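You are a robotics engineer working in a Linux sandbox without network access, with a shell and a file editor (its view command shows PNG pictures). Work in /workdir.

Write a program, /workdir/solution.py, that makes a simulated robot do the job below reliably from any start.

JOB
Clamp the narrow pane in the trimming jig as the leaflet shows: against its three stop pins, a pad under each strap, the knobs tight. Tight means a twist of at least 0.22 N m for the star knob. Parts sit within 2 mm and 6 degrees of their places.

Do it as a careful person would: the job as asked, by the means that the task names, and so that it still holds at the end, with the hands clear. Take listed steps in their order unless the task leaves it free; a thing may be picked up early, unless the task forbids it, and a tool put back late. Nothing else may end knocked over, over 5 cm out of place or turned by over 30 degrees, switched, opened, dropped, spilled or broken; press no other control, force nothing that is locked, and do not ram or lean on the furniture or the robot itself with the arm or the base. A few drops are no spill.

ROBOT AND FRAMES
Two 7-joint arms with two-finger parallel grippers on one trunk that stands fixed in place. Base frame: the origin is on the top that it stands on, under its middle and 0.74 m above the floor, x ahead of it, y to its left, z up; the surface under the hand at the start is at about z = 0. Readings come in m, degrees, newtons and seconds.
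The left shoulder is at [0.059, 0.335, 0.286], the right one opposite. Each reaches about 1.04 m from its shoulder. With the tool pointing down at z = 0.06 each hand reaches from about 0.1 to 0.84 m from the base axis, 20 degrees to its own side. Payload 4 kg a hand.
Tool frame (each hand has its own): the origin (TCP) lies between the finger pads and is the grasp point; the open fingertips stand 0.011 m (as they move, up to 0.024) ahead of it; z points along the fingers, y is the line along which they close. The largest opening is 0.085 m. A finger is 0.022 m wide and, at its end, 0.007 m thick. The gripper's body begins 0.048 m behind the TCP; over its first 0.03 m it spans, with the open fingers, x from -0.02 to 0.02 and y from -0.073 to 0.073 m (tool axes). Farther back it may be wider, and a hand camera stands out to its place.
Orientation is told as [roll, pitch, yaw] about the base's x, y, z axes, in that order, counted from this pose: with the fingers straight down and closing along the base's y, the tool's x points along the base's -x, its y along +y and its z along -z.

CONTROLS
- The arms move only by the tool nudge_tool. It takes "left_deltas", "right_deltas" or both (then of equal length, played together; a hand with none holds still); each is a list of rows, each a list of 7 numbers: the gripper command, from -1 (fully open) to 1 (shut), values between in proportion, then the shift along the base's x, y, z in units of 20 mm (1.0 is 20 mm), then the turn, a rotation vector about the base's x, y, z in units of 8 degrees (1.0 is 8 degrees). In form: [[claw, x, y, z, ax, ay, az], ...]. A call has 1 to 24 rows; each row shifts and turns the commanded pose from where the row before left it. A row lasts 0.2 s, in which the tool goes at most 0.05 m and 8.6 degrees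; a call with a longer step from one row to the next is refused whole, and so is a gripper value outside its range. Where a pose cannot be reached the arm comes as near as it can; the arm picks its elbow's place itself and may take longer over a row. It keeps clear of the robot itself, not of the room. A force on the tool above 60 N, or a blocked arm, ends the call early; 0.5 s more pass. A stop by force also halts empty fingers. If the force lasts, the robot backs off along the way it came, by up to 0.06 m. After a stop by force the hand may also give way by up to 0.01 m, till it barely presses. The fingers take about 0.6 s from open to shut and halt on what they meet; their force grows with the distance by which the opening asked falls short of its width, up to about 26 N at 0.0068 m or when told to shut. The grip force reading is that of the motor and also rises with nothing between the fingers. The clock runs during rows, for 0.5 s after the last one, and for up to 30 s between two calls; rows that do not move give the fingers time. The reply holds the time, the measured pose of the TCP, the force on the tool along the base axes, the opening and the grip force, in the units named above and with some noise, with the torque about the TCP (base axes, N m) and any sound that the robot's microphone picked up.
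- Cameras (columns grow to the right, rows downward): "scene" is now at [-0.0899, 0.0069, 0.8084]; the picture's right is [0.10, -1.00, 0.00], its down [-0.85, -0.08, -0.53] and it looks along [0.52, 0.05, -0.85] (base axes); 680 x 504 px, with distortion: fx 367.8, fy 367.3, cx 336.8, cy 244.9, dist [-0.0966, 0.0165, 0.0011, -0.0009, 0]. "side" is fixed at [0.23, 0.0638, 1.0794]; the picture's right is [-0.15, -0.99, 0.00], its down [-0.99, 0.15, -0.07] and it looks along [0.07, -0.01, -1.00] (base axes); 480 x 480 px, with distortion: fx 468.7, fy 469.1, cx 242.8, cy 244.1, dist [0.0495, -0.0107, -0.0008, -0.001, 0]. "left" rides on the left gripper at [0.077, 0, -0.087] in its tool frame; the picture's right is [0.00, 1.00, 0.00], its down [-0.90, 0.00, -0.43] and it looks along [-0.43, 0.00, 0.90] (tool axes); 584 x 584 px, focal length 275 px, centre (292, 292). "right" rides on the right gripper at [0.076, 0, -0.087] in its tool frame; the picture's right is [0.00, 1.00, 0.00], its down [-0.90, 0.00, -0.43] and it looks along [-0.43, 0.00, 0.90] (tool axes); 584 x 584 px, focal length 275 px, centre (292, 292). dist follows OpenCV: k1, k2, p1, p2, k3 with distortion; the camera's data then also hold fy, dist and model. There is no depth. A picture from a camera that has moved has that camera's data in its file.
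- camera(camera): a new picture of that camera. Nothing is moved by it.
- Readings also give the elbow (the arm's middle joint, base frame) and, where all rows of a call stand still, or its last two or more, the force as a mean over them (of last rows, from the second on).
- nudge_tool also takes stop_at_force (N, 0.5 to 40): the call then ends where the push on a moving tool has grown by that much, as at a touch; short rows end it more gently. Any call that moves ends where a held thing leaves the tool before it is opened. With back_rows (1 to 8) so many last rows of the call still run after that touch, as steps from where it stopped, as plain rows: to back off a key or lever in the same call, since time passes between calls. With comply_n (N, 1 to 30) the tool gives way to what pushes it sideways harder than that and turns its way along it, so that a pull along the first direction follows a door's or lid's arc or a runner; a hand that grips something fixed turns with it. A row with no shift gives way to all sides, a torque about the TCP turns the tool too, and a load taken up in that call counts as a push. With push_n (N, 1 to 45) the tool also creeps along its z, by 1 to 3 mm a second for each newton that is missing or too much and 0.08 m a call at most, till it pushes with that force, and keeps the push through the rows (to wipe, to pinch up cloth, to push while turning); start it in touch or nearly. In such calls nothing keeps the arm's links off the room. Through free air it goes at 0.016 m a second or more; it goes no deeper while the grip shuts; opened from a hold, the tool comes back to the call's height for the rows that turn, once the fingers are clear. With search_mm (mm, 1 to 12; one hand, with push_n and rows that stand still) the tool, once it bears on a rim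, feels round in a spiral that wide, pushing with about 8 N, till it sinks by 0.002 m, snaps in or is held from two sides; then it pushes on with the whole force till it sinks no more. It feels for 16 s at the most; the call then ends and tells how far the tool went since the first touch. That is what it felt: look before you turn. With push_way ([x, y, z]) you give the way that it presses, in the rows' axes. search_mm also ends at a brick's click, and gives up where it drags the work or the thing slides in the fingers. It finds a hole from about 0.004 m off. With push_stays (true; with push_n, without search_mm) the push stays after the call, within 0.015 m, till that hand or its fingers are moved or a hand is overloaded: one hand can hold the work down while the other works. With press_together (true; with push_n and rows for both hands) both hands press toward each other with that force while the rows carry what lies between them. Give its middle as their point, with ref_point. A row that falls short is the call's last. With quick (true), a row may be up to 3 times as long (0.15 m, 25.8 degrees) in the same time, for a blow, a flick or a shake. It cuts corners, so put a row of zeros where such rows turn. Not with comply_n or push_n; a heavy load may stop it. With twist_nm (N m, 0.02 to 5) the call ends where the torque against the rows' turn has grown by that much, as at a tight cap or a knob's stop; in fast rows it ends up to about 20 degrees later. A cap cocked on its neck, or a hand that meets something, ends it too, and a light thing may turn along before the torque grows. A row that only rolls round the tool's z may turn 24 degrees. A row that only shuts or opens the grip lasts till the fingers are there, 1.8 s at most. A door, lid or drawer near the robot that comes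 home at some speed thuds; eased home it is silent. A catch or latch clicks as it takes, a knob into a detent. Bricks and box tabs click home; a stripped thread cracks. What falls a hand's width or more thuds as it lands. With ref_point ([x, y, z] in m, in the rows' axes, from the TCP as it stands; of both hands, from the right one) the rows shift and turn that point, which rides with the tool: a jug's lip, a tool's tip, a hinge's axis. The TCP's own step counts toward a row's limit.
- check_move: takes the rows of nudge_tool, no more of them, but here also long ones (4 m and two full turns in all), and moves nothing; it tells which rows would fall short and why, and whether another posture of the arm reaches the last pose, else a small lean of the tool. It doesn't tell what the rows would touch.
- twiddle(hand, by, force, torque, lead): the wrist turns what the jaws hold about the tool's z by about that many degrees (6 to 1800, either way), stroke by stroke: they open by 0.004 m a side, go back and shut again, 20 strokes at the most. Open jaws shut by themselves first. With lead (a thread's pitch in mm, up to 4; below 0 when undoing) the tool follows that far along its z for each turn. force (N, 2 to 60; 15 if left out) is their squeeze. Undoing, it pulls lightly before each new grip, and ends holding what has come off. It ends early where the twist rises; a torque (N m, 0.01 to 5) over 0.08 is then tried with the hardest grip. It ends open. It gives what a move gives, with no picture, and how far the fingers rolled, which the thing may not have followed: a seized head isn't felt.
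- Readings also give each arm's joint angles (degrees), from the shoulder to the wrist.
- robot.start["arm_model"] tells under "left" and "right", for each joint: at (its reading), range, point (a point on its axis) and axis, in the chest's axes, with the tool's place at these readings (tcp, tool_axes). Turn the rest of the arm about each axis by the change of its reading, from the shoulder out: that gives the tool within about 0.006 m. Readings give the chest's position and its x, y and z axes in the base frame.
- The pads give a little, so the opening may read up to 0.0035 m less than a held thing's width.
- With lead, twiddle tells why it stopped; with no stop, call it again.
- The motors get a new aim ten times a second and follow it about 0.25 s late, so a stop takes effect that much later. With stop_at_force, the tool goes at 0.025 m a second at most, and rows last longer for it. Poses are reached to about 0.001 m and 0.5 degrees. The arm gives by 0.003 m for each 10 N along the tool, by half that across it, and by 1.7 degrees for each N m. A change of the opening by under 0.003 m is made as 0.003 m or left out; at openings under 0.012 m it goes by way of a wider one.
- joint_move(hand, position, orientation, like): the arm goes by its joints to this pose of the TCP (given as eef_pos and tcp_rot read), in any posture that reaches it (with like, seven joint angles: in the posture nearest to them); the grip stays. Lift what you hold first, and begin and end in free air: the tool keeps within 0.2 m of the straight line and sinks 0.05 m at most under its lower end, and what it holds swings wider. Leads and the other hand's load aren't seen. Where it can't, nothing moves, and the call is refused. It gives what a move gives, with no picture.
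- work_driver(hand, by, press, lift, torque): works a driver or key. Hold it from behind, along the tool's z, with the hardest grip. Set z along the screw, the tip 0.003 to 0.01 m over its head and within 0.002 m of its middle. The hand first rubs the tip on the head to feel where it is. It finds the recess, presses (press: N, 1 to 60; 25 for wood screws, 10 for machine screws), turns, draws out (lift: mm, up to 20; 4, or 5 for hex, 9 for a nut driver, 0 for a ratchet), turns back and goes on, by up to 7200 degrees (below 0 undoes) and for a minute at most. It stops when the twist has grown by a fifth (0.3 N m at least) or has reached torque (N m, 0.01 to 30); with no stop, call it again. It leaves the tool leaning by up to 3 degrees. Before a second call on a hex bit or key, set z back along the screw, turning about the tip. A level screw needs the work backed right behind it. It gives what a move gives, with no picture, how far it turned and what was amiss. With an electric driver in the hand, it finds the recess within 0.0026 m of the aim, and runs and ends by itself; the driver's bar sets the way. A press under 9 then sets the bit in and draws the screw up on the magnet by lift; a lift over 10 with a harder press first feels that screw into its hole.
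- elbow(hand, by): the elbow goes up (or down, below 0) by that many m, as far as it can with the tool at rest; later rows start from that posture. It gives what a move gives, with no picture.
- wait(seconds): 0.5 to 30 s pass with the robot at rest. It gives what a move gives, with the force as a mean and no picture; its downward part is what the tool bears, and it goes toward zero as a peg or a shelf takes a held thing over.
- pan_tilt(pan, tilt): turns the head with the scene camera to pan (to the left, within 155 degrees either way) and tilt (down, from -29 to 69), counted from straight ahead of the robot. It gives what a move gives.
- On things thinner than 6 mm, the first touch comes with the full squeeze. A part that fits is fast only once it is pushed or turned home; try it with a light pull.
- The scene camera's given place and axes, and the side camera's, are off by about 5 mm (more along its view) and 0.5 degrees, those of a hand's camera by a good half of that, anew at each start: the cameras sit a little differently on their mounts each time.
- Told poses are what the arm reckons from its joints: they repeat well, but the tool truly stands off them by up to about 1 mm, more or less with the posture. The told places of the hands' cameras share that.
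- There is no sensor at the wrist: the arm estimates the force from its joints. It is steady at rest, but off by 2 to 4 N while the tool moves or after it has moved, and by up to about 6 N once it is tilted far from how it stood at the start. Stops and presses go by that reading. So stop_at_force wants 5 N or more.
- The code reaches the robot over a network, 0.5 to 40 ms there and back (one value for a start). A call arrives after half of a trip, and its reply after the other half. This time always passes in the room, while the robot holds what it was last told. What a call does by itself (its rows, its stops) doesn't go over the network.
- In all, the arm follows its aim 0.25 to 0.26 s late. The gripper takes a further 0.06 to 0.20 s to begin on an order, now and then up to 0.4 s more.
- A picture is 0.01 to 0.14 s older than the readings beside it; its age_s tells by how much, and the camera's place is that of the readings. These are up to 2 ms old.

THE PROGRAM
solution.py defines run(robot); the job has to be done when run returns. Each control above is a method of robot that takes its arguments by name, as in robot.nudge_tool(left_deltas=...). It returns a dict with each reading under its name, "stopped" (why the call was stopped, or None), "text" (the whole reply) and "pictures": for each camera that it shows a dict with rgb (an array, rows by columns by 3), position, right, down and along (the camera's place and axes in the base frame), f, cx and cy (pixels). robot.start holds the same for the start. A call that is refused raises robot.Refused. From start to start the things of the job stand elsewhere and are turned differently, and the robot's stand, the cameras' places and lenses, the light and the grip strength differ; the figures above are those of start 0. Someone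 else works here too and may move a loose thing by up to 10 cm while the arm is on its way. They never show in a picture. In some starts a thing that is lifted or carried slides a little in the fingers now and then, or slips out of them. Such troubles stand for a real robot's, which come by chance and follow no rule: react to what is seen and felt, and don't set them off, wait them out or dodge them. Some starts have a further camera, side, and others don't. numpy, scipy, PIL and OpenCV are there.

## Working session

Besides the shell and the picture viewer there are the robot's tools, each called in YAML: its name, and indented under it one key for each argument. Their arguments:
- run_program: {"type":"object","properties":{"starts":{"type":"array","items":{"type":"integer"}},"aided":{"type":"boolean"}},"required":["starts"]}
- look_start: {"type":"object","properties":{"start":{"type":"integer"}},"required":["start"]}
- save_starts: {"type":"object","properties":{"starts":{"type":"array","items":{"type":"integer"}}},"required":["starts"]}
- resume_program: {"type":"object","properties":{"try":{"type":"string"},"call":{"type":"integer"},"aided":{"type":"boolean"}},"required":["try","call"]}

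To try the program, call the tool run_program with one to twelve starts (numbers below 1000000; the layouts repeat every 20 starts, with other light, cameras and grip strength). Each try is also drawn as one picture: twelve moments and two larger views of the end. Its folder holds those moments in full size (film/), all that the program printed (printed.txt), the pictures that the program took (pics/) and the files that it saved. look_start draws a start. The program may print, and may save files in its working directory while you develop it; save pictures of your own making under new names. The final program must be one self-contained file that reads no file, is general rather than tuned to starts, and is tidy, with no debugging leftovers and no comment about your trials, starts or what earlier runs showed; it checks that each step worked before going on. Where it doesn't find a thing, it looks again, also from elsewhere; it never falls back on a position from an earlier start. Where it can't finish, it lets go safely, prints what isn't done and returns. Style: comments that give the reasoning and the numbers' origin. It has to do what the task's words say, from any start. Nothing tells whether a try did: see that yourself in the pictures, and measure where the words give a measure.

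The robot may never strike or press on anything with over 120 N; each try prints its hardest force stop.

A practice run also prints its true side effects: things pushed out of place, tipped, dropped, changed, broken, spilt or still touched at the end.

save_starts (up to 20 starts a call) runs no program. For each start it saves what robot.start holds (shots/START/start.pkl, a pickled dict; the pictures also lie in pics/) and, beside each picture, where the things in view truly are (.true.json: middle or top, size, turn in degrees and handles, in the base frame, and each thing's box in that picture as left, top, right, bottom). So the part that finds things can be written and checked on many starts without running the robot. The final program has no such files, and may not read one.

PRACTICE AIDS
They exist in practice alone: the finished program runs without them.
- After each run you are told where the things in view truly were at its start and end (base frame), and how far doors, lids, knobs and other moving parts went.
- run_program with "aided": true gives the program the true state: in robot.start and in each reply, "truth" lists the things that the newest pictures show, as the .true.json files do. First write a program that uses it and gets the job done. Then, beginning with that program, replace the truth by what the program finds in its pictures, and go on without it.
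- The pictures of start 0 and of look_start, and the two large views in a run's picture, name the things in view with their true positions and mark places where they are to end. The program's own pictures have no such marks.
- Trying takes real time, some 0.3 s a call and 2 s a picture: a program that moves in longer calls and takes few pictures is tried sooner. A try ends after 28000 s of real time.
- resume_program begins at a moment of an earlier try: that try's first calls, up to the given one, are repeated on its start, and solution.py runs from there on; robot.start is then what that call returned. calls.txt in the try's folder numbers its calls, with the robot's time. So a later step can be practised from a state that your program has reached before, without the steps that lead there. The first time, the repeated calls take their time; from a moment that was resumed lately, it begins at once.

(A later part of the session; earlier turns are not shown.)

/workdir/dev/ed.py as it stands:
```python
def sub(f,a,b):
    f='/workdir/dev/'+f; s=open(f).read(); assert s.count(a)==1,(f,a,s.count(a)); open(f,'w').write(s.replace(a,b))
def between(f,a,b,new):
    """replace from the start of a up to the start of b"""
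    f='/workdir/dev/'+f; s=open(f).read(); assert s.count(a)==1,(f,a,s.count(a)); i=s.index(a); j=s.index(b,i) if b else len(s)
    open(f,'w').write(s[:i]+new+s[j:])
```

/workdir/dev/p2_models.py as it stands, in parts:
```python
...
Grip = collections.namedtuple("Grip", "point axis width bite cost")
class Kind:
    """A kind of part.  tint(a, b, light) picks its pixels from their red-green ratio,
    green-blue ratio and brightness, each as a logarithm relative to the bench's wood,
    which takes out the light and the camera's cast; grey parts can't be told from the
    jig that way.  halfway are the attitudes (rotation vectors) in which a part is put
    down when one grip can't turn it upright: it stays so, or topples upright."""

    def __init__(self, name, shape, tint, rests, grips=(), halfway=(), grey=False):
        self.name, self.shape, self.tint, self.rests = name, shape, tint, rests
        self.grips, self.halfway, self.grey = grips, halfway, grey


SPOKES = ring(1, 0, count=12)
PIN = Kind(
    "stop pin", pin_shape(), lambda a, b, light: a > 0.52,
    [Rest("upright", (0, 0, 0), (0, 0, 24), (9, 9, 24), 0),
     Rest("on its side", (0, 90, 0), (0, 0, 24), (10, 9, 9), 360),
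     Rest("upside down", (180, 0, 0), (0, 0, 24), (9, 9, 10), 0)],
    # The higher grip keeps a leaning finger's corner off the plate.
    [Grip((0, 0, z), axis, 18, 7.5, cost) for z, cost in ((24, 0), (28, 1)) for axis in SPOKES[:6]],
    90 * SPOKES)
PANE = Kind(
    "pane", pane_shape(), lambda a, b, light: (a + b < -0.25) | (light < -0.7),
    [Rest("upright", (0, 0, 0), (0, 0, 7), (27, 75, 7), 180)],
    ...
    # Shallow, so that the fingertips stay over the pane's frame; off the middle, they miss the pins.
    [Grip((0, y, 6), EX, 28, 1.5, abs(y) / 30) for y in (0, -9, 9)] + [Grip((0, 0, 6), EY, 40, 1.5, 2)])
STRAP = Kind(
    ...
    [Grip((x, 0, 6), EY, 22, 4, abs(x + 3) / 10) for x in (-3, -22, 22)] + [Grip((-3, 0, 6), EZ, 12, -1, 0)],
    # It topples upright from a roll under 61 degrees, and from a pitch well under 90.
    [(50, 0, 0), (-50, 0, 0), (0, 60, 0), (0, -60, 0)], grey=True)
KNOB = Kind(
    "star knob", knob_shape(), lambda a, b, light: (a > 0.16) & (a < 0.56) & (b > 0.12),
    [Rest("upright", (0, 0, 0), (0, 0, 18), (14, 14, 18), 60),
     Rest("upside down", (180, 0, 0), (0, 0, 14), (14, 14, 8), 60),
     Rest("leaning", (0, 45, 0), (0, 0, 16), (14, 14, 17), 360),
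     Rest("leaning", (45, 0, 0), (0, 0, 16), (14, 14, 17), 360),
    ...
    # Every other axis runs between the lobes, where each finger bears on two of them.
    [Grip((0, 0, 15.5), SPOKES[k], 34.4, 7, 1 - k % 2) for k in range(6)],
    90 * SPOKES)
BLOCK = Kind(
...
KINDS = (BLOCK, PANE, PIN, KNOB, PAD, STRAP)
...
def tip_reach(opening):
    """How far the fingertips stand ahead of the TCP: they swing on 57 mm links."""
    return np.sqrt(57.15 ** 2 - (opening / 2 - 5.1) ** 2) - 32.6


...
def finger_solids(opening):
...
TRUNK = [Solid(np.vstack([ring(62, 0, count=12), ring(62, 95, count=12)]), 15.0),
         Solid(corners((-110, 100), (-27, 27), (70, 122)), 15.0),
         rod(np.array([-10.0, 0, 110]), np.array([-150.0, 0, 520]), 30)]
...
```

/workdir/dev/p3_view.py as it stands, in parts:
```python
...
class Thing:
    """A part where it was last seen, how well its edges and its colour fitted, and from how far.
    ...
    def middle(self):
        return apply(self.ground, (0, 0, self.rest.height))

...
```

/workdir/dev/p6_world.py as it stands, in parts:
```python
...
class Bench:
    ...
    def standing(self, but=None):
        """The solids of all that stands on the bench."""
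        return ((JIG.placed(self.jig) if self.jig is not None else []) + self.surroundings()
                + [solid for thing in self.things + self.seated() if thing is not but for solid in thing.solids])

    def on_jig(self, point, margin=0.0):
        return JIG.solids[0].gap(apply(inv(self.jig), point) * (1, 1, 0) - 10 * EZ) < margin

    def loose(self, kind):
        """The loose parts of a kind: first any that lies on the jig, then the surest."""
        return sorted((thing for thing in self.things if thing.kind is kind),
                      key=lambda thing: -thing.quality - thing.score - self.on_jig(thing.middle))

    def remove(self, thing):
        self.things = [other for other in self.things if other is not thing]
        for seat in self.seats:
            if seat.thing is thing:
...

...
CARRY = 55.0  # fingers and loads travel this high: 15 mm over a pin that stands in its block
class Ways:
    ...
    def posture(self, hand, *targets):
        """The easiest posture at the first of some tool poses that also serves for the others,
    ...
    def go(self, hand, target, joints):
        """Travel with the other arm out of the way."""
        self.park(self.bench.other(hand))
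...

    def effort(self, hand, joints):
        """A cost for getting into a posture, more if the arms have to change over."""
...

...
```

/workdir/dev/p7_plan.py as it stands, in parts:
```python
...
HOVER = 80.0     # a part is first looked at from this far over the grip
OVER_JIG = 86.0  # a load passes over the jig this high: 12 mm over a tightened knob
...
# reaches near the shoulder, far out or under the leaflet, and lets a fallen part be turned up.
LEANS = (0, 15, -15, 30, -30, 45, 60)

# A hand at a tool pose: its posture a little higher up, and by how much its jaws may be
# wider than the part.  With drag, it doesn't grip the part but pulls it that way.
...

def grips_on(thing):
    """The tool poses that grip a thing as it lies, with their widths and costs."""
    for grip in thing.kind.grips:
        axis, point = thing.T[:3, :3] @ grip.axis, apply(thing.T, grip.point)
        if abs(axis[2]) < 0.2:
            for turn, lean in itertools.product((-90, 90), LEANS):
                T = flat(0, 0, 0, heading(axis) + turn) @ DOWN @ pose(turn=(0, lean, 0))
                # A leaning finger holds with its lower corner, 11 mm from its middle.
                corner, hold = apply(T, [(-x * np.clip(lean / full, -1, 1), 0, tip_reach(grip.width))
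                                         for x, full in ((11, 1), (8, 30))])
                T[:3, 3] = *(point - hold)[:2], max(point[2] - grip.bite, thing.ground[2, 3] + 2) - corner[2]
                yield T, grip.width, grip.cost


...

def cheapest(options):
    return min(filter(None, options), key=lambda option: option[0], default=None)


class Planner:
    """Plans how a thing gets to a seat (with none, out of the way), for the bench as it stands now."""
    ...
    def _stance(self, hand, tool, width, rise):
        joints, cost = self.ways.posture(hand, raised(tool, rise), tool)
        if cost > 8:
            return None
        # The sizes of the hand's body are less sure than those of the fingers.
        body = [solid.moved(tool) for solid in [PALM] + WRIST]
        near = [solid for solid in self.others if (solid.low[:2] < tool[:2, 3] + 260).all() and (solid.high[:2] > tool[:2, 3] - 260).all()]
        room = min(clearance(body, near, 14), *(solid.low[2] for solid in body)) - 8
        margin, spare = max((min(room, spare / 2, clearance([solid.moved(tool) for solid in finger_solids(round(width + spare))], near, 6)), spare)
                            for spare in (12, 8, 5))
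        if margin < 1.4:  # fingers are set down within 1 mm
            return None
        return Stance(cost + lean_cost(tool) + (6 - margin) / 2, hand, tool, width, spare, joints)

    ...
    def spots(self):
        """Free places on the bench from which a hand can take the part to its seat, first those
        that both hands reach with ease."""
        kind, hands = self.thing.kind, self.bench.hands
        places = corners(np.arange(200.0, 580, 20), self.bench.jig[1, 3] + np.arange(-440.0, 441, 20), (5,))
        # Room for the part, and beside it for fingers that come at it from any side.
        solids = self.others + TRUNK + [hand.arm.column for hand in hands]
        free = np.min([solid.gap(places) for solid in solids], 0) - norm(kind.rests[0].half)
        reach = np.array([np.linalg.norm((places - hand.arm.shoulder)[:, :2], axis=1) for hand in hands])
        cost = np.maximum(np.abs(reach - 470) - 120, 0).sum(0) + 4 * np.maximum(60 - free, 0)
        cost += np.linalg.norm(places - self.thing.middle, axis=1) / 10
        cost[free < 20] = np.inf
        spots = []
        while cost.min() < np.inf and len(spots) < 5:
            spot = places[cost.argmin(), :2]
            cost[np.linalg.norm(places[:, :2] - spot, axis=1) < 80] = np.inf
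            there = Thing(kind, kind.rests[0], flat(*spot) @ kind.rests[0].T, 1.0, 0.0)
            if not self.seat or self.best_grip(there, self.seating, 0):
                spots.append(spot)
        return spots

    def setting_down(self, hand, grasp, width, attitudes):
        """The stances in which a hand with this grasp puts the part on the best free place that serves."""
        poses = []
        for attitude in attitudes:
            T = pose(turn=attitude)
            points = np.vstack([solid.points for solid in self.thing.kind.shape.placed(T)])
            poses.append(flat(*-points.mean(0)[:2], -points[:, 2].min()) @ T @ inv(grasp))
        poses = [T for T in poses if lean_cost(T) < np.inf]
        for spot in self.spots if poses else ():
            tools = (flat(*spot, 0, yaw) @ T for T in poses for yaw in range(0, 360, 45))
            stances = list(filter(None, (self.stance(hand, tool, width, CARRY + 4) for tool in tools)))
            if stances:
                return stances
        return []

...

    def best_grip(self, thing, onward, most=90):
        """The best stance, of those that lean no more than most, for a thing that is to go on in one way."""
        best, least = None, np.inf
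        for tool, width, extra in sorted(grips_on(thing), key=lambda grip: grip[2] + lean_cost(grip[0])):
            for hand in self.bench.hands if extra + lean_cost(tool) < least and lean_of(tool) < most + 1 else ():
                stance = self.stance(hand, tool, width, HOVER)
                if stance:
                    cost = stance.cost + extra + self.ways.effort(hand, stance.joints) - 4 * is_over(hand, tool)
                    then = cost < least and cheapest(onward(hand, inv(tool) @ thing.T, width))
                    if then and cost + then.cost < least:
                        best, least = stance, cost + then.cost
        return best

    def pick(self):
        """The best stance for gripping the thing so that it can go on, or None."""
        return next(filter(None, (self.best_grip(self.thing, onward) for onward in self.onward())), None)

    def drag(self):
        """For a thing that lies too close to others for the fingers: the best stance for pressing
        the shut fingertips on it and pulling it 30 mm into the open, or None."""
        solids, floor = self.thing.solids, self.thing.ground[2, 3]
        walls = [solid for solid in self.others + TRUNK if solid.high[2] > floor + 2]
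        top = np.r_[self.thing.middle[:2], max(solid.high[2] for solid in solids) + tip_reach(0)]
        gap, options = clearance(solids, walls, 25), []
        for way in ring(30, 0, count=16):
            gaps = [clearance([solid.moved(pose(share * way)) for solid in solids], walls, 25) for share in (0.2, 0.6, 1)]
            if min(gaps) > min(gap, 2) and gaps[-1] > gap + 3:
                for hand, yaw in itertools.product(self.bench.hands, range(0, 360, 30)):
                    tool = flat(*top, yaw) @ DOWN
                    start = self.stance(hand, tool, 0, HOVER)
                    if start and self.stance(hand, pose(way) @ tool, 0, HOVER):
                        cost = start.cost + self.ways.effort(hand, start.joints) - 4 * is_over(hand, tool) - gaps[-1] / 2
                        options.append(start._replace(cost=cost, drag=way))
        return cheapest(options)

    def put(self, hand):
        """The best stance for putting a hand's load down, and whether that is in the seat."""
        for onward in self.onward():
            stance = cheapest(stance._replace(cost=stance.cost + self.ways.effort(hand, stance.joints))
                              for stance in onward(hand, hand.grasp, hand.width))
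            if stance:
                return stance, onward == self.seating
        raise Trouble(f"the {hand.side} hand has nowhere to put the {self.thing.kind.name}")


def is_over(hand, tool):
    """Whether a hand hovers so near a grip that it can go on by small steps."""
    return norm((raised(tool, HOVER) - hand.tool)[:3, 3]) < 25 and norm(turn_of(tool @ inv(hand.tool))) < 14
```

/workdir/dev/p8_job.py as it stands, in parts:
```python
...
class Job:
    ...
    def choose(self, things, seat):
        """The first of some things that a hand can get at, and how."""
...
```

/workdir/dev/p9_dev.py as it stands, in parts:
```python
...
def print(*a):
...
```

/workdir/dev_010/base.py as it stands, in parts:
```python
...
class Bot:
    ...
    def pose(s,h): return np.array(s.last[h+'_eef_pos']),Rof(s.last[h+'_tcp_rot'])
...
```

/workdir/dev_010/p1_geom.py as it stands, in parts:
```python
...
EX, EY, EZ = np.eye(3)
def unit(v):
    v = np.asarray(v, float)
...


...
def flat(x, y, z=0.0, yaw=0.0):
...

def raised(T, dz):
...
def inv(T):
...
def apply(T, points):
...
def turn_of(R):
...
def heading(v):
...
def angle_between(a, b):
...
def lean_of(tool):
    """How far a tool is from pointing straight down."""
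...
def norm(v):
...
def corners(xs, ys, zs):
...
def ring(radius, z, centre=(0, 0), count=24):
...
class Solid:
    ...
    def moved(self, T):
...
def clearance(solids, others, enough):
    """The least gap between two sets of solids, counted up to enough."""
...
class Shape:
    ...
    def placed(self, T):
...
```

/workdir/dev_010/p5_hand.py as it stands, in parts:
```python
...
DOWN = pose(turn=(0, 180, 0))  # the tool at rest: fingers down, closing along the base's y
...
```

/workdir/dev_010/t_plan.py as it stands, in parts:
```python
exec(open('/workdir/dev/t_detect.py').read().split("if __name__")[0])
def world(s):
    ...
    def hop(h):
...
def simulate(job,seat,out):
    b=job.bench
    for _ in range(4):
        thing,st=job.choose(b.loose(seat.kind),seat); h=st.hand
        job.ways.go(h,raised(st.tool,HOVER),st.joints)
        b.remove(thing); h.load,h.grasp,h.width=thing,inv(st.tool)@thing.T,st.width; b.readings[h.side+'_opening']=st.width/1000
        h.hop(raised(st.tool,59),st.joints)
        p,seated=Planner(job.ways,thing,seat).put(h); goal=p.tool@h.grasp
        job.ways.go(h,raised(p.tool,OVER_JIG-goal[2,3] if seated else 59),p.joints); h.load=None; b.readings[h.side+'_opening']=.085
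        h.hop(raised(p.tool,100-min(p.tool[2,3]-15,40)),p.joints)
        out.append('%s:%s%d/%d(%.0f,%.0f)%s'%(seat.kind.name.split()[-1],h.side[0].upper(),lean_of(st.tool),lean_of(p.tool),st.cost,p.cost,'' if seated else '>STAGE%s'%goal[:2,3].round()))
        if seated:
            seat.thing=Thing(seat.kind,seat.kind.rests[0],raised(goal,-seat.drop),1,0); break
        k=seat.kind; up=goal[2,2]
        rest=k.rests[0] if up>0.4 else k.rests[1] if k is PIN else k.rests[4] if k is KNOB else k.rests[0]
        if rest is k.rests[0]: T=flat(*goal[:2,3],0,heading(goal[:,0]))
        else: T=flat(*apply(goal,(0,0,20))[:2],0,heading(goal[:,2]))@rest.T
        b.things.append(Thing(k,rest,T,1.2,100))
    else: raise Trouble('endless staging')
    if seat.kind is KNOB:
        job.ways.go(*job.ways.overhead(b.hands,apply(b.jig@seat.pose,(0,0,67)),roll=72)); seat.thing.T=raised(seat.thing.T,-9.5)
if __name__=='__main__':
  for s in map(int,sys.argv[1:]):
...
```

```bash
cd /workdir/dev; cat > /tmp/e1.py <<'EOF'
exec(open('/workdir/dev/ed.py').read())
between('p7_plan.py','def grips_on(thing):','def cheapest(','''def backed(tool, by):
    """A tool drawn back from a grip: upwards, but square to the line along which its jaws close."""
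    return pose(by * unit(EZ - tool[2, 1] * tool[:3, 1])) @ tool


def lowest(solids):
    return min(solid.low[2] for solid in solids)


def grips_on(thing):
    """The tool poses that grip a thing as it lies, with their widths and costs."""
    floor = lowest(thing.solids)
    for grip in thing.kind.grips:
        axis, point = thing.T[:3, :3] @ grip.axis, apply(thing.T, grip.point)
        tips = corners((-11, 11), np.array([-1, 1]) * (grip.width / 2 + 11), (tip_reach(grip.width),))
        for across, lean in itertools.product((axis, -axis), LEANS) if abs(axis[2]) < SLOPE else ():
            T = DOWN @ pose(turn=(0, lean, 0))
            # A leaning finger holds with its lower corner, 11 mm from its middle.
            corner, hold = apply(T, [(-x * np.clip(lean / full, -1, 1), 0, tip_reach(grip.width))
                                     for x, full in ((11, 1), (8, 30))])
            T[:3, 3] = -hold[0], 0, -grip.bite - corner[2]
            T = flat(*point, heading(across) - 90) @ pose(turn=(90 - angle_between(across, EZ), 0, 0)) @ T
            # The fingertips stay 2 mm over what it lies on, which may cost 5 mm of their bite.
            short = max(floor + 2 - apply(T, tips)[:, 2].min(), 0) / norm(across[:2])
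            if short < 5:
                yield backed(T, short), grip.width, grip.cost


def lean_cost(tool):
    """Upright is surest; with the camera on the low side it sees less and comes near the bench."""
    lean, camera_low, slope = lean_of(tool), tool[2, 0] < -0.05, abs(tool[2, 1])
    return lean / 10 * (1 + camera_low / 2) + 3 * slope if lean < (52 if camera_low else 65) and slope < SLOPE else np.inf


''')
sub('p7_plan.py','''LEANS = (0, 15, -15, 30, -30, 45, 60)
''','''LEANS = (0, 15, -15, 30, -30, 45, 60)
SLOPE = 0.68     # the sine of the steepest that line may be; beyond it the knuckles meet the bench
''')
sub('p7_plan.py','''        joints, cost = self.ways.posture(hand, raised(tool, rise), tool)
        if cost > 8:
            return None
''','''        if lowest(solid.moved(tool) for solid in finger_solids(round(width + 8))[:2]) < 1:
            return None
        joints, cost = self.ways.posture(hand, backed(tool, rise), tool)
        if cost > 8:
            return None
''')
sub('p7_plan.py','''room = min(clearance(body, near, 14), *(solid.low[2] for solid in body)) - 8''','''room = min(clearance(body, near, 14), lowest(body)) - 8''')
between('p7_plan.py','    def setting_down(','    def best_grip(','''    def setting_down(self, hand, grasp, width, attitudes=((0, 0, 0),), serves=lambda T: True):
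        """The stances in which a hand with this grasp puts the part on the best free place that serves."""
        poses = []
        for attitude in attitudes:
            T = pose(turn=attitude)
            points = np.vstack([solid.points for solid in self.thing.kind.shape.placed(T)])
            poses.append(flat(*-points.mean(0)[:2], -points[:, 2].min()) @ T @ inv(grasp))
        poses = [T for T in sorted(poses, key=lean_cost)[:2] if lean_cost(T) < np.inf]
        for spot in self.spots if poses else ():
            tools = (flat(*spot, 0, yaw) @ T for T in poses for yaw in range(0, 360, 45))
            stances = [stance for stance in (self.stance(hand, tool, width, CARRY + 4) for tool in tools)
                       if stance and serves(stance.tool @ grasp)]
            if stances:
                return stances
        return []

    def can_rise(self, T):
        """Whether one grip turns the part upright, once it lies at T.  Its spin about its own axis hardly matters."""
        key = (np.r_[T[:2, 3] / 20, 4 * T[:3, 2]].round() + 0.0).tobytes()
        if key not in self.known:
            there = Thing(self.thing.kind, None, T, 1.0, 0.0)
            self.known[key] = any(self.best_grip(there, onward, first=True) for onward in (self.setting_down, self.seating))
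        return self.known[key]

    def onward(self):
        """Where the part may go, in the order of preference: into its seat; else onto the bench, to
        be gripped afresh there.  One that leans on others shifts as it is gripped, so it goes that way."""
        kind = self.thing.kind
        return [self.seating, self.setting_down, functools.partial(self.setting_down, attitudes=kind.toppling),
                functools.partial(self.setting_down, attitudes=kind.halfway, serves=self.can_rise)][self.thing.askew:]

''')
between('p7_plan.py','    def best_grip(','    def pick(','''    def best_grip(self, thing, onward, most=90, first=False):
        """The best stance, or else the first, of those that lean no more than most, for a thing
        that is to go on in one way."""
        best, least = None, np.inf
        for tool, width, extra in sorted(grips_on(thing), key=lambda grip: grip[2] + lean_cost(grip[0])):
            for hand in self.bench.hands if extra + lean_cost(tool) < least and lean_of(tool) < most + 1 else ():
                stance = self.stance(hand, tool, width, HOVER)
                if stance:
                    cost = stance.cost + extra + self.ways.effort(hand, stance.joints) - 4 * is_over(hand, tool)
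                    then = cost < least and cheapest(onward(hand, inv(tool) @ thing.T, width))
                    if then and cost + then.cost < least:
                        best, least = stance, -np.inf if first else cost + then.cost
        return best

''')
sub('p7_plan.py','self.best_grip(there, self.seating, 0)','self.best_grip(there, self.seating, 0, first=True)')
between('p7_plan.py','    def drag(self):','    def put(self, hand):','''    def drag(self):
        """For a thing that lies too close to others for the fingers: the best stance for pressing
        the shut fingertips on it and pulling it 30 mm into the open, or None."""
        solids = self.thing.solids
        walls = [solid for solid in self.others + TRUNK if solid.high[2] > lowest(solids) + 2]
        gap, options = clearance(solids, walls, 25), []
        for way in ring(30, 0, count=16):
            gaps = [clearance([solid.moved(pose(share * way)) for solid in solids], walls, 25) for share in (0.2, 0.6, 1)]
            if min(gaps) > min(gap, 2) - 0.5 and gaps[-1] > gap + 3:
                spot = self.thing.middle[:2] + way[:2] / 10
                under = corners(spot[0] + np.arange(-8, 9, 4), spot[1] + np.arange(-8, 9, 4), np.arange(0, 100, 0.5))
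                top = max(under[solid.gap(under) < 0, 2].max(initial=0) for solid in solids)
                for hand, yaw, lean in itertools.product(self.bench.hands, range(0, 360, 30), (0, 25)):
                    tool = flat(*spot, top + 11 * np.sin(np.radians(lean)), yaw) @ DOWN @ pose(turn=(0, lean, 0)) @ pose(-tip_reach(0) * EZ)
                    start = self.stance(hand, tool, 0, HOVER)
                    if start and self.stance(hand, pose(way) @ tool, 0, HOVER):
                        cost = start.cost + self.ways.effort(hand, start.joints) - 4 * is_over(hand, tool) - gaps[-1] / 2
                        options.append(start._replace(cost=cost, drag=way))
        return cheapest(options)

''')
sub('p7_plan.py','norm((raised(tool, HOVER) - hand.tool)[:3, 3])','norm((backed(tool, HOVER) - hand.tool)[:3, 3])')
between('p2_models.py','    jig that way.  halfway are','SPOKES = ','''    jig that way.  Where one grip can't turn a part upright, it is put down in an attitude
    (a rotation vector) from which it is toppling upright, or in which it stays halfway."""

    def __init__(self, name, shape, tint, rests, grips=(), toppling=(), halfway=(), grey=False):
        self.name, self.shape, self.tint, self.rests = name, shape, tint, rests
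        self.grips, self.toppling, self.halfway, self.grey = grips, toppling, halfway, grey


''')
sub('p2_models.py','''    [Grip((0, 0, z), axis, 18, 7.5, cost) for z, cost in ((24, 0), (28, 1)) for axis in SPOKES[:6]],
    90 * SPOKES)''','''    [Grip((0, 0, z), axis, 18, 7.5, cost) for z, cost in ((24, 0), (28, 1)) for axis in SPOKES[:6]]
    # By its ends, it can be taken from beside a wall.
    + [Grip((0, y, 17), EZ, 34, 7.5, 3) for y in (-5, 5)],
    halfway=90 * SPOKES)''')
sub('p2_models.py','''for y in (0, -9, 9)] + [Grip((0, 0, 6), EY, 40, 1.5, 2)])''','''for y in (0, -9, 9)] + [Grip((0, 0, 6), EY, 40, 1.5, 2)],
    toppling=45 * SPOKES[::3])''')
sub('p2_models.py','''    # It topples upright from a roll under 61 degrees, and from a pitch well under 90.
    [(50, 0, 0), (-50, 0, 0), (0, 60, 0), (0, -60, 0)], grey=True)''','''    # It topples upright from a roll under 61 degrees, and from a pitch under 82.
    toppling=[(50, 0, 0), (-50, 0, 0), (0, 70, 0), (0, -70, 0)], grey=True)''')
sub('p2_models.py','''for k in range(6)],
    90 * SPOKES)''','''for k in range(6)],
    halfway=90 * SPOKES)''')
EOF
python3 /tmp/e1.py
cat > t_lost.py <<'EOF'
# planning for fallen parts at random places
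exec(open('/workdir/dev/t_plan.py').read().split("if __name__")[0])
def fallen(b,kind,rest,rng,where):
    while True:
        others=b.standing()
        if where=='jig':
            p=apply(b.jig,(rng.uniform(-70,90),rng.uniform(-120,120),0))
        elif where=='wall':
            p=apply(b.jig,(rng.uniform(-130,150),rng.uniform(-180,180),-20))
        else:
            p=np.array([rng.uniform(130,650),rng.uniform(-520,520),0])
        T=flat(*p,rng.uniform(0,360))@rest.T
        t=Thing(kind,rest,T,1.3,100)
        if kind is KNOB and rest.name=='leaning': t.T=raised(T,p[2]-lowest(t.solids))
        lifted=kind.shape.placed(raised(t.T,0.5))
        c=clearance(lifted,others+TRUNK+[h.arm.column for h in b.hands],30)
        if where=='wall' and not (0<c<4 and not b.on_jig(p)): continue
        if c>0.2 and not (where=='bench' and b.on_jig(p)) and (b.leaflet is None or apply(inv(b.leaflet),p)[0]<0 or abs(apply(inv(b.leaflet),p)[1])>212): return t
def chain(job,seat,thing):
    b=job.bench; out=[]
    for _ in range(6):
        thing,st=job.choose([thing],seat); h=st.hand
        job.ways.go(h,backed(st.tool,HOVER),st.joints)
        if st.drag is not None:
            out.append('drag%s%d'%(h.side[0].upper(),lean_of(st.tool))); thing.T=pose(st.drag*(0.5 if thing.kind is PIN else 1))@thing.T; continue
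        b.remove(thing); h.load,h.grasp,h.width=thing,inv(st.tool)@thing.T,st.width; b.readings[h.side+'_opening']=st.width/1000
        h.hop(raised(st.tool,(OVER_JIG if b.on_jig(thing.middle,30) else 59)-lowest(thing.solids)),st.joints)
        p,seated=Planner(job.ways,thing,seat).put(h); goal=p.tool@h.grasp
        job.ways.go(h,raised(p.tool,OVER_JIG-goal[2,3] if seated else 59),p.joints); h.load=None; b.readings[h.side+'_opening']=.085
        h.hop(raised(p.tool,100-min(p.tool[2,3]-15,40)),p.joints)
        out.append('%s%d/%d w%d%s'%(h.side[0].upper(),lean_of(st.tool),lean_of(p.tool),st.width,'' if seated else '>%s tilt%d'%(goal[:2,3].round(),angle_between(goal[:3,2],EZ))))
        if seated: return out
        k=seat.kind
        if goal[2,2]>0.2: thing=Thing(k,k.rests[0],flat(*goal[:2,3],0,heading(goal[:,0])),1,100)
        else: thing=Thing(k,max(k.rests,key=lambda r:goal[2,:3]@r.T[2,:3]),goal,1,100)
        b.things.append(thing)
    return out+['!!ENDLESS']
if __name__=='__main__':
    kind={k.name.split()[-1]:k for k in KINDS}[sys.argv[1]]; rests=[kind.rests[int(c)] for c in sys.argv[2]]; where=sys.argv[3]
    for seed in range(int(sys.argv[4]),int(sys.argv[5])):
        rng=np.random.default_rng(seed); job,b=world(seed%20); rest=rests[rng.integers(len(rests))]
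        seats=[s for s in b.seats if s.kind is kind]; seat=seats[rng.integers(len(seats))]
        for s in b.seats[:b.seats.index(seat)]:
            if b.loose(s.kind): b.remove(b.loose(s.kind)[0])
            s.thing=Thing(s.kind,s.kind.rests[0],b.jig@s.pose,1,0)
        t=fallen(b,kind,rest,rng,where); b.things.append(t); t0=time.time(); m=t.middle.round(); 
        try: out=chain(job,seat,t)
        except Trouble as e: out=['!!%s'%e]
        print(seed,seat.name,rest.name,m,'jig',(m-b.jig[:3,3])[:2],'%.0fs'%(time.time()-t0),' | '.join(out),flush=True)
EOF
(timeout 550 python3 t_lost.py pin 1 bench 0 24 > /tmp/a.txt 2>&1 &) ; timeout 550 python3 t_lost.py pin 1 jig 0 20 > /tmp/b.txt 2>&1; sleep 20; cat /tmp/a.txt /tmp/b.txt
```

```text
Traceback (most recent call last):
  File "/workdir/dev/t_lost.py", line 2, in <module>
    exec(open('/workdir/dev/t_plan.py').read().split("if __name__")[0])
    ~~~~^^^^^^^^^^^^^^^^^^^^^^^^^^^^^^^^^^^^^^^^^^^^^^^^^^^^^^^^^^^^^^^
  File "<string>", line 1
    exec(open('/workdir/dev/t_detect.py').read().split("
                                                       ^
SyntaxError: unterminated string literal (detected at line 1)
Traceback (most recent call last):
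  File "/workdir/dev/t_lost.py", line 2, in <module>
    exec(open('/workdir/dev/t_plan.py').read().split("if __name__")[0])
    ~~~~^^^^^^^^^^^^^^^^^^^^^^^^^^^^^^^^^^^^^^^^^^^^^^^^^^^^^^^^^^^^^^^
  File "<string>", line 1
    exec(open('/workdir/dev/t_detect.py').read().split("
                                                       ^
SyntaxError: unterminated string literal (detected at line 1)
```

```bash
cd /workdir/dev; sed -i '2s/.*/exec(open("\/workdir\/dev\/t_plan.py").read().split("\\nif __name__")[0])/' t_lost.py; export OMP_NUM_THREADS=1 OPENBLAS_NUM_THREADS=1
timeout 550 python3 t_lost.py pin 1 bench 0 24 > /tmp/a.txt 2>&1 & timeout 550 python3 t_lost.py pin 1 jig 0 20 > /tmp/b.txt 2>&1; wait; cat /tmp/a.txt /tmp/b.txt
```

```text
0 right stop pin on its side [ 270. -477.    9.] jig [ -85. -577.] 1s R59/30 w18
1 left stop pin on its side [ 200. -101.    9.] jig [-105. -151.] 2s R29/59 w18>[ 340. -130.] tilt0 | R0/0 w18
2 right stop pin on its side [285. 327.   9.] jig [-70. 327.] 1s L59/30 w18
3 right stop pin on its side [179. -70.   9.] jig [-176.  -70.] 7s L0/0 w34>[200.  82.] tilt90 | L44/45 w18
4 right stop pin on its side [396. 495.   9.] jig [ 41. 495.] 1s L44/45 w18
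5 right stop pin on its side [ 158. -121.    9.] jig [-197.   29.] 9s L0/0 w18>[216. -54.] tilt90 | L29/59 w18>[480.  30.] tilt0 | L0/0 w18
6 left stop pin on its side [ 309. -136.    9.] jig [ -46. -236.] 1s R44/45 w18
7 right stop pin on its side [597. 287.   9.] jig [242. 287.] 6s L14/14 w18>[364. 184.] tilt90 | L59/30 w18
8 right stop pin on its side [ 324. -409.    9.] jig [  19. -209.] 7s R0/0 w18>[456.  16.] tilt90 | L44/45 w18
9 left stop pin on its side [502. 432.   9.] jig [147. 432.] 1s L44/45 w18
10 right stop pin on its side [ 397. -379.    9.] jig [  42. -379.] 1s R59/30 w18
11 end stop pin on its side [207. 445.   9.] jig [-148.  445.] 1s L59/30 w18
12 left stop pin on its side [ 622. -323.    9.] jig [ 267. -323.] 5s R14/14 w18>[200.  22.] tilt90 | L44/45 w18
13 right stop pin on its side [575. 323.   9.] jig [270. 523.] 1s L59/30 w18
14 end stop pin on its side [463.  50.   9.] jig [108.  50.] 7s L0/0 w34>[200. -22.] tilt90 | R44/45 w18
15 right stop pin on its side [536. 358.   9.] jig [181. 458.] 3s R59/30 w18
16 left stop pin on its side [ 354. -422.    9.] jig [  -1. -422.] 1s L44/45 w18
17 right stop pin on its side [214.  60.   9.] jig [-141.  160.] 2s R29/59 w18>[300. 100.] tilt0 | R0/0 w18
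18 right stop pin on its side [592. 466.   9.] jig [237. 366.] 10s L0/0 w18>[300. -78.] tilt90 | L29/59 w18>[ 300. -180.] tilt0 | L0/0 w18
19 left stop pin on its side [291. 227.   9.] jig [-64. 477.] 2s L59/30 w18
20 right stop pin on its side [ 370. -393.    9.] jig [  15. -493.] 12s R0/0 w18>[184. -36.] tilt90 | R44/45 w18
21 end stop pin on its side [445. 218.   9.] jig [140. 168.] 13s R0/0 w34>[ 318. -130.] tilt90 | R29/59 w18>[ 340. -130.] tilt0 | R0/0 w18
22 right stop pin on its side [ 234. -428.    9.] jig [-121. -428.] 1s R59/29 w18
23 end stop pin on its side [ 464. -386.    9.] jig [ 109. -386.] 1s R44/45 w18
0 right stop pin on its side [328. -10.  29.] jig [ -27. -110.] 1s L44/45 w18
1 left stop pin on its side [387. -35.  29.] jig [ 82. -85.] 8s L0/0 w34>[ 324. -114.] tilt90 | R44/45 w18
2 right stop pin on its side [381.  55.  29.] jig [26. 55.] 7s L0/0 w34>[200.  22.] tilt90 | L44/45 w18
3 right stop pin on its side [323.  72.  29.] jig [-32.  72.] 9s dragL0 | L0/0 w34>[184.  44.] tilt90 | L44/45 w18
4 right stop pin on its side [367. 114.  29.] jig [ 12. 114.] 1s L44/45 w18
5 right stop pin on its side [ 414. -146.   29.] jig [59.  4.] 2s R29/59 w18>[480.  30.] tilt0 | L0/0 w18
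6 left stop pin on its side [340.  69.  29.] jig [-15. -31.] 1s R44/45 w18
7 right stop pin on its side [333.  90.  29.] jig [-22.  90.] 2s L29/59 w18>[380. 200.] tilt0 | L0/0 w18
8 right stop pin on its side [ 295. -294.   29.] jig [-10. -94.] 7s L0/0 w18>[462.  -0.] tilt90 | L44/45 w18
9 left stop pin on its side [331.  25.  29.] jig [-24.  25.] 1s L44/45 w18
10 right stop pin on its side [318.  79.  29.] jig [-37.  79.] 2s L30/59 w18>[520. 140.] tilt0 | L0/0 w18
11 end stop pin on its side [365.  24.  29.] jig [10. 24.] 6s R0/0 w18>[184. -16.] tilt90 | R44/45 w18
12 left stop pin on its side [341. -65.  29.] jig [-14. -65.] 1s L44/45 w18
13 right stop pin on its side [ 281. -125.   29.] jig [-24.  75.] 1s L44/45 w18
14 end stop pin on its side [343.  49.  29.] jig [-12.  49.] 2s R29/59 w18>[200.   0.] tilt0 | R0/0 w18
15 right stop pin on its side [ 376. -185.   29.] jig [ 21. -85.] 1s R59/30 w18
16 left stop pin on its side [354. -97.  29.] jig [ -1. -97.] 2s R59/30 w18
17 right stop pin on its side [311. -86.  29.] jig [-44.  14.] 4s R29/59 w18>[300. 100.] tilt0 | R0/0 w18
18 right stop pin on its side [377.  94.  29.] jig [22. -6.] 3s R29/59 w18>[ 300. -100.] tilt0 | R0/0 w18
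19 left stop pin on its side [ 335. -198.   29.] jig [-20.  52.] 1s R44/45 w18
```

```bash
cd /workdir/dev; export OMP_NUM_THREADS=1 OPENBLAS_NUM_THREADS=1
(timeout 270 python3 t_lost.py pin 12 wall 0 16; timeout 280 python3 t_lost.py knob 12345 bench 0 20 )> /tmp/a.txt 2>&1 & (timeout 270 python3 t_lost.py strap 123 bench 0 16; timeout 130 python3 t_lost.py pad 12 bench 0 10;  timeout 150 python3 t_lost.py strap 0 wall 0 10) > /tmp/b.txt 2>&1; wait; cat /tmp/a.txt /tmp/b.txt
```

```text
0 left stop pin upside down [234. 183.  10.] jig [-121.   83.] 13s !!no hand can get at the stop pin
1 left stop pin on its side [276. -96.   9.] jig [ -29. -146.] 8s dragL0 | L29/59 w18>[ 420. -110.] tilt0 | R0/0 w18
2 end stop pin upside down [268.   6.  10.] jig [-87.   6.] 17s !!no hand can get at the stop pin
3 end stop pin upside down [270.  84.  10.] jig [-85.  84.] 27s !!no hand can get at the stop pin
4 right stop pin upside down [274. 134.  10.] jig [-81. 134.] 37s !!no hand can get at the stop pin
5 right stop pin upside down [268. -73.  10.] jig [-87.  77.] 19s !!no hand can get at the stop pin
6 left stop pin on its side [468. 218.   9.] jig [113. 118.] 11s R0/0 w34>[178.  80.] tilt90 | R44/45 w18
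7 left stop pin upside down [309. 134.  10.] jig [-46. 134.] 22s !!no hand can get at the stop pin
8 end stop pin upside down [ 352. -348.   10.] jig [  47. -148.] 15s !!no hand can get at the stop pin
9 right stop pin on its side [ 361. -157.    9.] jig [   6. -157.] 4s dragL0 | R44/45 w18
10 right stop pin upside down [461. -27.  10.] jig [106. -27.] 24s !!no hand can get at the stop pin
11 end stop pin on its side [ 303. -150.    9.] jig [ -52. -150.] 5s dragL0 | R44/45 w18>[200.   0.] tilt0 | R0/0 w18
12 end stop pin upside down [267. -33.  10.] jig [-88. -33.] 25s !!no hand can get at the stop pin
0 right star knob on its side [ 270. -477.   17.] jig [ -85. -577.] 1s R59/30 w34
1 right star knob leaning [ 200. -101.   17.] jig [-105. -151.] 3s L44/0 w34
2 left star knob on its side [285. 327.  17.] jig [-70. 327.] 1s L29/59 w34
3 left star knob on its side [253. 313.  17.] jig [-102.  313.] 3s R0/0 w34>[192.  -8.] tilt90 | R29/60 w34
4 right star knob on its side [396. 495.  17.] jig [ 41. 495.] 1s L29/59 w34
5 right star knob on its side [ 158. -121.   17.] jig [-197.   29.] 4s L0/0 w34>[200. -22.] tilt90 | R29/59 w34
6 right star knob leaning [ 309. -136.   17.] jig [ -46. -236.] 2s L0/44 w34
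7 right star knob on its side [597. 287.  17.] jig [242. 287.] 3s !!the right arm found no free way to [200.  12.  89.]
8 left star knob on its side [ 324. -409.   17.] jig [  19. -209.] 3s R0/0 w34>[248.  28.] tilt90 | L59/30 w34
9 right star knob leaning [502. 432.  17.] jig [147. 432.] 1s L0/44 w34
10 right star knob on its side [238. 342.  17.] jig [-117.  342.] 0s L59/30 w34
11 left star knob upside down [207. 445.   8.] jig [-148.  445.] 4s L44/45 w34>[200. -12.] tilt90 | R29/59 w34
12 left star knob on its side [ 622. -323.   17.] jig [ 267. -323.] 2s R14/14 w34>[200.  12.] tilt90 | L29/59 w34
13 right star knob on its side [575. 323.  17.] jig [270. 523.] 1s R59/59 w34>[460. 128.] tilt90 | L59/29 w34
14 right star knob upside down [318. 211.   8.] jig [-37. 211.] 6s R44/45 w34>[200.  12.] tilt90 | L29/59 w34
15 right star knob on its side [ 427. -368.   17.] jig [  72. -268.] 0s L29/59 w34
16 right star knob leaning [ 354. -422.   17.] jig [  -1. -422.] 2s R35/10 w34
17 right star knob on its side [214.  60.  17.] jig [-141.  160.] 0s R29/59 w34
18 left star knob on its side [293. 246.  17.] jig [-62. 146.] 5s dragR0 | R29/59 w34
19 left star knob leaning [291. 227.  17.] jig [-64. 477.] 1s R0/44 w34
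0 right strap on its side [ 270. -477.   20.] jig [ -85. -577.] 1s R0/40 w12>[ 409. -145.] tilt50 | R0/0 w22
1 right strap on its side [ 200. -101.   20.] jig [-105. -151.] 1s L0/40 w12>[511. 294.] tilt50 | L0/0 w22
2 left strap on its side [285. 327.  20.] jig [-70. 327.] 1s R0/40 w12>[195.  11.] tilt50 | R0/0 w22
3 left strap on its side [253. 313.  20.] jig [-102.  313.] 1s R0/40 w12>[195.  11.] tilt50 | R0/0 w22
4 right strap on its side [396. 495.  20.] jig [ 41. 495.] 1s L0/40 w12>[204.  11.] tilt50 | L0/0 w22
5 right strap on its side [ 158. -121.   20.] jig [-197.   29.] 1s L0/40 w12>[271.  86.] tilt50 | L0/0 w22
6 right strap on its side [157. 364.  20.] jig [-198.  264.] 1s L59/35 w12>[200.  -9.] tilt70 | L0/0 w22
7 right strap on its side [597. 287.  20.] jig [242. 287.] 1s L14/42 w12>[364. 251.] tilt50 | L0/0 w22
8 left strap on its side [231. 326.  20.] jig [-74. 526.] 1s R0/40 w12>[224.  51.] tilt50 | R0/0 w22
9 right strap on its side [502. 432.  20.] jig [147. 432.] 1s L0/40 w12>[204. -11.] tilt50 | L0/0 w22
10 right strap on its side [238. 342.  20.] jig [-117.  342.] 1s R0/40 w12>[195.  11.] tilt49 | R0/0 w22
11 left strap upside down [207. 445.  10.] jig [-148.  445.] 1s L59/50 w22>[200.  -9.] tilt70 | L0/0 w22
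12 left strap on its side [ 622. -323.   20.] jig [ 267. -323.] 1s R14/42 w12>[195. -11.] tilt50 | R0/0 w22
13 right strap on its side [170. 464.  20.] jig [-135.  664.] 1s L29/48 w12>[215.  51.] tilt50 | L0/0 w22
14 right strap upside down [318. 211.  10.] jig [-37. 211.] 1s !!no hand can get at the strap
15 right strap on its side [536. 358.  20.] jig [181. 458.] 2s L0/40 w12>[264. 151.] tilt50 | R0/0 w22
0 right pad on end [ 270. -477.   39.] jig [ -85. -577.] 2s R44/0 w28>[203.  43.] tilt45 | R0/0 w28
1 right pad on its side [ 200. -101.   27.] jig [-105. -151.] 2s R14/29 w40>[ 343. -133.] tilt44 | R0/0 w28
2 left pad on end [285. 327.  39.] jig [-70. 327.] 3s R44/0 w28>[203.   3.] tilt45 | R0/0 w28
3 left pad on end [253. 313.  39.] jig [-102.  313.] 2s R0/45 w28>[203.  77.] tilt45 | R0/0 w28
4 right pad on end [396. 495.  39.] jig [ 41. 495.] 3s L0/45 w28>[204.  -0.] tilt45 | L0/0 w28
5 right pad on end [ 158. -121.   39.] jig [-197.   29.] 3s L0/45 w28>[297.  67.] tilt45 | L0/0 w28
6 right pad on its side [ 309. -136.   27.] jig [ -46. -236.] 2s R0/45 w40>[203.  17.] tilt45 | R0/0 w28
7 right pad on end [597. 287.  39.] jig [242. 287.] 0s !!no hand can get at the pad
8 left pad on end [ 324. -409.   39.] jig [  19. -209.] 2s L44/0 w28>[237.  17.] tilt45 | L0/0 w28
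9 right pad on its side [502. 432.  27.] jig [147. 432.] 2s L0/45 w40>[204.  -0.] tilt45 | L0/0 w28
0 right strap upright [401. 254.  10.] jig [ 46. 154.] 0s R0/0 w22
1 left strap upright [207.  94.  10.] jig [-98.  44.] 5s dragR0 | R0/0 w22
2 right strap upright [240. -81.  10.] jig [-115.  -81.] 0s L0/0 w22
3 right strap upright [412. 138.  10.] jig [ 57. 138.] 5s dragL0 | L0/0 w22
4 right strap upright [405. 158.  10.] jig [ 50. 158.] 0s L0/0 w22
5 right strap upright [ 486. -299.   10.] jig [ 131. -149.] 0s R0/0 w22
6 left strap upright [449. 271.  10.] jig [ 94. 171.] 0s L0/0 w22
7 right strap upright [ 502. -102.   10.] jig [ 147. -102.] 1s dragR0 | R0/0 w22
8 right strap upright [ 311. -374.   10.] jig [   6. -174.] 0s L14/14 w22
9 left strap upright [229. -44.  10.] jig [-126.  -44.] 0s L0/0 w22
```

```bash
cd /workdir/dev; cat > /tmp/e2.py <<'EOF'
exec(open('/workdir/dev/ed.py').read())
sub('p7_plan.py','''        if lowest(solid.moved(tool) for solid in finger_solids(round(width + 8))[:2]) < 1:
            return None
''','')
sub('p7_plan.py','''def grips_on(thing):''','''def shortfall(tool, width, floor):
    """How far a tool has to rise for its slightly opened fingertips to stay 2 mm over a floor."""
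    tips = corners((-11, 11), (-width / 2 - 11, width / 2 + 11), (tip_reach(width),))
    return max(floor + 2 - apply(tool, tips)[:, 2].min(), 0)


def grips_on(thing):''')
sub('p7_plan.py','''        tips = corners((-11, 11), np.array([-1, 1]) * (grip.width / 2 + 11), (tip_reach(grip.width),))
''','')
sub('p7_plan.py','''            # The fingertips stay 2 mm over what it lies on, which may cost 5 mm of their bite.
            short = max(floor + 2 - apply(T, tips)[:, 2].min(), 0) / norm(across[:2])
            if short < 5:
''','''            short = shortfall(T, grip.width, floor) / norm(across[:2])
            if short < 5:  # which leaves a bite of 3 mm on the pane, the flattest part
''')
between('p7_plan.py','    def setting_down(','    def best_grip(','''    def setting_down(self, hand, grasp, width, attitudes, further=()):
        """The stances in which a hand with this grasp puts the part on the best free place that
        serves; with further, it has to be able to go on from there in one of those ways."""
        poses = []
        for attitude in attitudes:
            T = pose(turn=attitude)
            points = np.vstack([solid.points for solid in self.thing.kind.shape.placed(T)])
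            tool = flat(*-points.mean(0)[:2], -points[:, 2].min()) @ T @ inv(grasp)
            # Where a leaning finger reaches lower than the part does, the part drops the last few mm.
            if lean_cost(tool) < np.inf and shortfall(tool, width, 0) < 7:
                poses.append(raised(tool, shortfall(tool, width, 0)))
        for spot in self.spots if poses else ():
            tools = (flat(*spot, 0, yaw) @ T for T in sorted(poses, key=lean_cost)[:2] for yaw in range(0, 360, 45))
            stances = [stance for stance in (self.stance(hand, tool, width, CARRY + 4) for tool in tools)
                       if stance and (not further or self.goes_on(stance.tool @ grasp, further))]
            if stances:
                return stances
        return []

    def goes_on(self, T, further):
        """Whether the part, let go at T, can go on in one of some ways.  A round part's spin hardly matters."""
        kind = self.thing.kind
        key = len(further), (np.r_[T[:2, 3] / 20, 4 * T[:3, 2], 4 * T[:3, 0] * (kind.rests[0].period >= 180)].round() + 0.0).tobytes()
        if key not in self.known:
            there = Thing(kind, None, raised(T, -lowest(kind.shape.placed(T))), 1.0, 0.0)
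            self.known[key] = any(self.best_grip(there, onward, first=True) for onward in further[::-1])
        return self.known[key]

    def onward(self):
        """Where the part may go, in the order of preference: into its seat; else onto the bench, to be
        gripped afresh there: upright, toppling upright, halfway to upright, or just as it lies now.
        One that leans on others shifts as it is gripped, so it never goes straight to its seat."""
        kind = self.thing.kind
        ways = [self.seating] + [functools.partial(self.setting_down, attitudes=each) for each in ([(0, 0, 0)], kind.toppling)]
        for each in (kind.halfway, [turn_of(self.thing.rest.T)]):
            ways.append(functools.partial(self.setting_down, attitudes=each, further=tuple(ways)))
        return ways[self.thing.askew:]

''')
sub('t_lost.py','''    b=job.bench; out=[]
''','''    b=job.bench; out=job.out=[]
''')
sub('t_lost.py',"out=['!!%s'%e]","out=job.out+['!!%s'%e]")
EOF
python3 /tmp/e2.py;  export OMP_NUM_THREADS=1 OPENBLAS_NUM_THREADS=1
(timeout 270 python3 t_lost.py pin 2 wall 0 6; timeout 280 python3 t_lost.py knob 1 bench 0 12 )> /tmp/a.txt 2>&1 & (timeout 270 python3 t_lost.py strap 1 bench 0 16; timeout 130 python3 t_lost.py pad 12 bench 7 12;  timeout 150 python3 t_lost.py knob 12345 bench 7 8) > /tmp/b.txt 2>&1; wait; cat /tmp/a.txt /tmp/b.txt
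```

```text
0 right stop pin upside down [234. 183.  10.] jig [-121.   83.] 9s L44/45 w18>[ 299. -146.] tilt90 | L44/45 w18
1 left stop pin upside down [217.  44.  10.] jig [-88.  -6.] 16s dragR0 | R44/45 w18>[ 346. -151.] tilt90 | R44/45 w18
2 right stop pin upside down [268.   6.  10.] jig [-87.   6.] 17s dragL0 | L45/45 w18>[200.  58.] tilt90 | R44/45 w18
3 right stop pin upside down [270.  84.  10.] jig [-85.  84.] 21s dragR0 | R59/30 w18>[219.  49.] tilt90 | R59/30 w18
4 right stop pin upside down [274. 134.  10.] jig [-81. 134.] 15s R59/29 w18>[206.  81.] tilt90 | L29/60 w18>[520.  40.] tilt0 | L0/0 w18
5 right stop pin upside down [268. -73.  10.] jig [-87.  77.] 19s dragL0 | R44/45 w18>[342.  30.] tilt90 | R44/45 w18
0 right star knob upside down [ 270. -477.    8.] jig [ -85. -577.] 7s R59/30 w34>[ 366. -130.] tilt90 | R29/60 w34
1 left star knob upside down [ 200. -101.    8.] jig [-105. -151.] 8s R59/30 w34>[ 354. -160.] tilt90 | R29/60 w34
2 right star knob upside down [285. 327.   8.] jig [-70. 327.] 6s L44/45 w34>[200. -12.] tilt90 | R29/59 w34
3 right star knob upside down [253. 313.   8.] jig [-102.  313.] 5s L44/45 w34>[200. -12.] tilt90 | R29/59 w34
4 right star knob upside down [396. 495.   8.] jig [ 41. 495.] 4s R44/45 w34>[203.  11.] tilt90 | L29/60 w34
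5 right star knob upside down [ 158. -121.    8.] jig [-197.   29.] 4s R44/45 w34>[203.   1.] tilt90 | L29/60 w34
6 left star knob upside down [ 309. -136.    8.] jig [ -46. -236.] 8s R59/30 w34>[ 352. -120.] tilt90 | L29/60 w34
7 right star knob upside down [597. 287.   8.] jig [242. 287.] 5s L59/30 w34>[203. -11.] tilt90 | R29/60 w34
8 right star knob upside down [ 324. -409.    8.] jig [  19. -209.] 6s L29/59 w34>[466.  90.] tilt90 | L44/45 w34
9 left star knob upside down [502. 432.   8.] jig [147. 432.] 4s L44/45 w34>[203. -11.] tilt90 | R29/59 w34
10 right star knob upside down [238. 342.   8.] jig [-117.  342.] 6s L44/45 w34>[200. -12.] tilt90 | R29/59 w34
11 left star knob upside down [207. 445.   8.] jig [-148.  445.] 6s L44/45 w34>[200. -12.] tilt90 | R29/59 w34
0 right strap upside down [ 270. -477.   10.] jig [ -85. -577.] 1s R59/50 w22>[ 414. -134.] tilt70 | R0/0 w22
1 left strap upside down [ 200. -101.   10.] jig [-105. -151.] 8s L0/0 w22>[492. 282.] tilt180 | L59/50 w22>[500. 291.] tilt70 | L0/0 w22
2 right strap upside down [285. 327.  10.] jig [-70. 327.] 1s L59/50 w22>[200.  -9.] tilt70 | L0/0 w22
3 right strap upside down [253. 313.  10.] jig [-102.  313.] 1s L59/50 w22>[200.  -1.] tilt70 | L0/0 w22
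4 right strap upside down [396. 495.  10.] jig [ 41. 495.] 11s L0/0 w22>[200.  11.] tilt180 | L59/50 w22>[200.  -1.] tilt70 | L0/0 w22
5 right strap upside down [ 158. -121.   10.] jig [-197.   29.] 12s L0/0 w22>[252.  82.] tilt180 | L59/50 w22>[261.  91.] tilt70 | L0/0 w22
6 left strap upside down [157. 364.  10.] jig [-198.  264.] 1s L59/50 w22>[206.  -6.] tilt70 | L0/0 w22
7 right strap upside down [597. 287.  10.] jig [242. 287.] 9s L0/0 w22>[368. 248.] tilt180 | L59/50 w22>[366. 246.] tilt70 | L0/0 w22
8 right strap upside down [ 324. -409.   10.] jig [  19. -209.] 19s R0/0 w22>[480.  89.] tilt180 | L59/50 w22>[480. 101.] tilt70 | L0/0 w22
9 left strap upside down [502. 432.  10.] jig [147. 432.] 1s L59/50 w22>[200.  -1.] tilt70 | L0/0 w22
10 right strap upside down [238. 342.  10.] jig [-117.  342.] 1s L59/50 w22>[200.  -9.] tilt70 | L0/0 w22
11 left strap upside down [207. 445.  10.] jig [-148.  445.] 1s L59/50 w22>[200.  -9.] tilt70 | L0/0 w22
12 right strap upside down [ 622. -323.   10.] jig [ 267. -323.] 1s R59/50 w22>[200.   1.] tilt70 | R0/0 w22
13 right strap upside down [170. 464.  10.] jig [-135.  664.] 1s L59/50 w22>[220. 119.] tilt70 | L0/0 w22
14 left strap upside down [318. 211.  10.] jig [-37. 211.] 9s R0/0 w22>[200. -11.] tilt180 | R59/50 w22>[200.   1.] tilt70 | R0/0 w22
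15 right strap upside down [536. 358.  10.] jig [181. 458.] 2s R59/50 w22>[251. 140.] tilt70 | R0/0 w22
7 right pad on end [597. 287.  39.] jig [242. 287.] 6s R59/59 w28>[204.  -4.] tilt89 | R0/44 w28>[204.  -0.] tilt45 | R0/0 w28
8 left pad on end [ 324. -409.   39.] jig [  19. -209.] 2s R59/30 w28>[240.  20.] tilt0 | R0/0 w28
9 right pad on its side [502. 432.  27.] jig [147. 432.] 2s L0/45 w40>[204.  -0.] tilt45 | L0/0 w28
10 right pad on end [238. 342.  39.] jig [-117.  342.] 1s R59/30 w28>[200.   0.] tilt0 | R0/0 w28
11 left pad on its side [207. 445.  27.] jig [-148.  445.] 1s L59/30 w40>[200.   0.] tilt0 | L0/0 w28
7 right star knob on its side [597. 287.  17.] jig [242. 287.] 3s !!the right arm found no free way to [200.  12.  89.]
```

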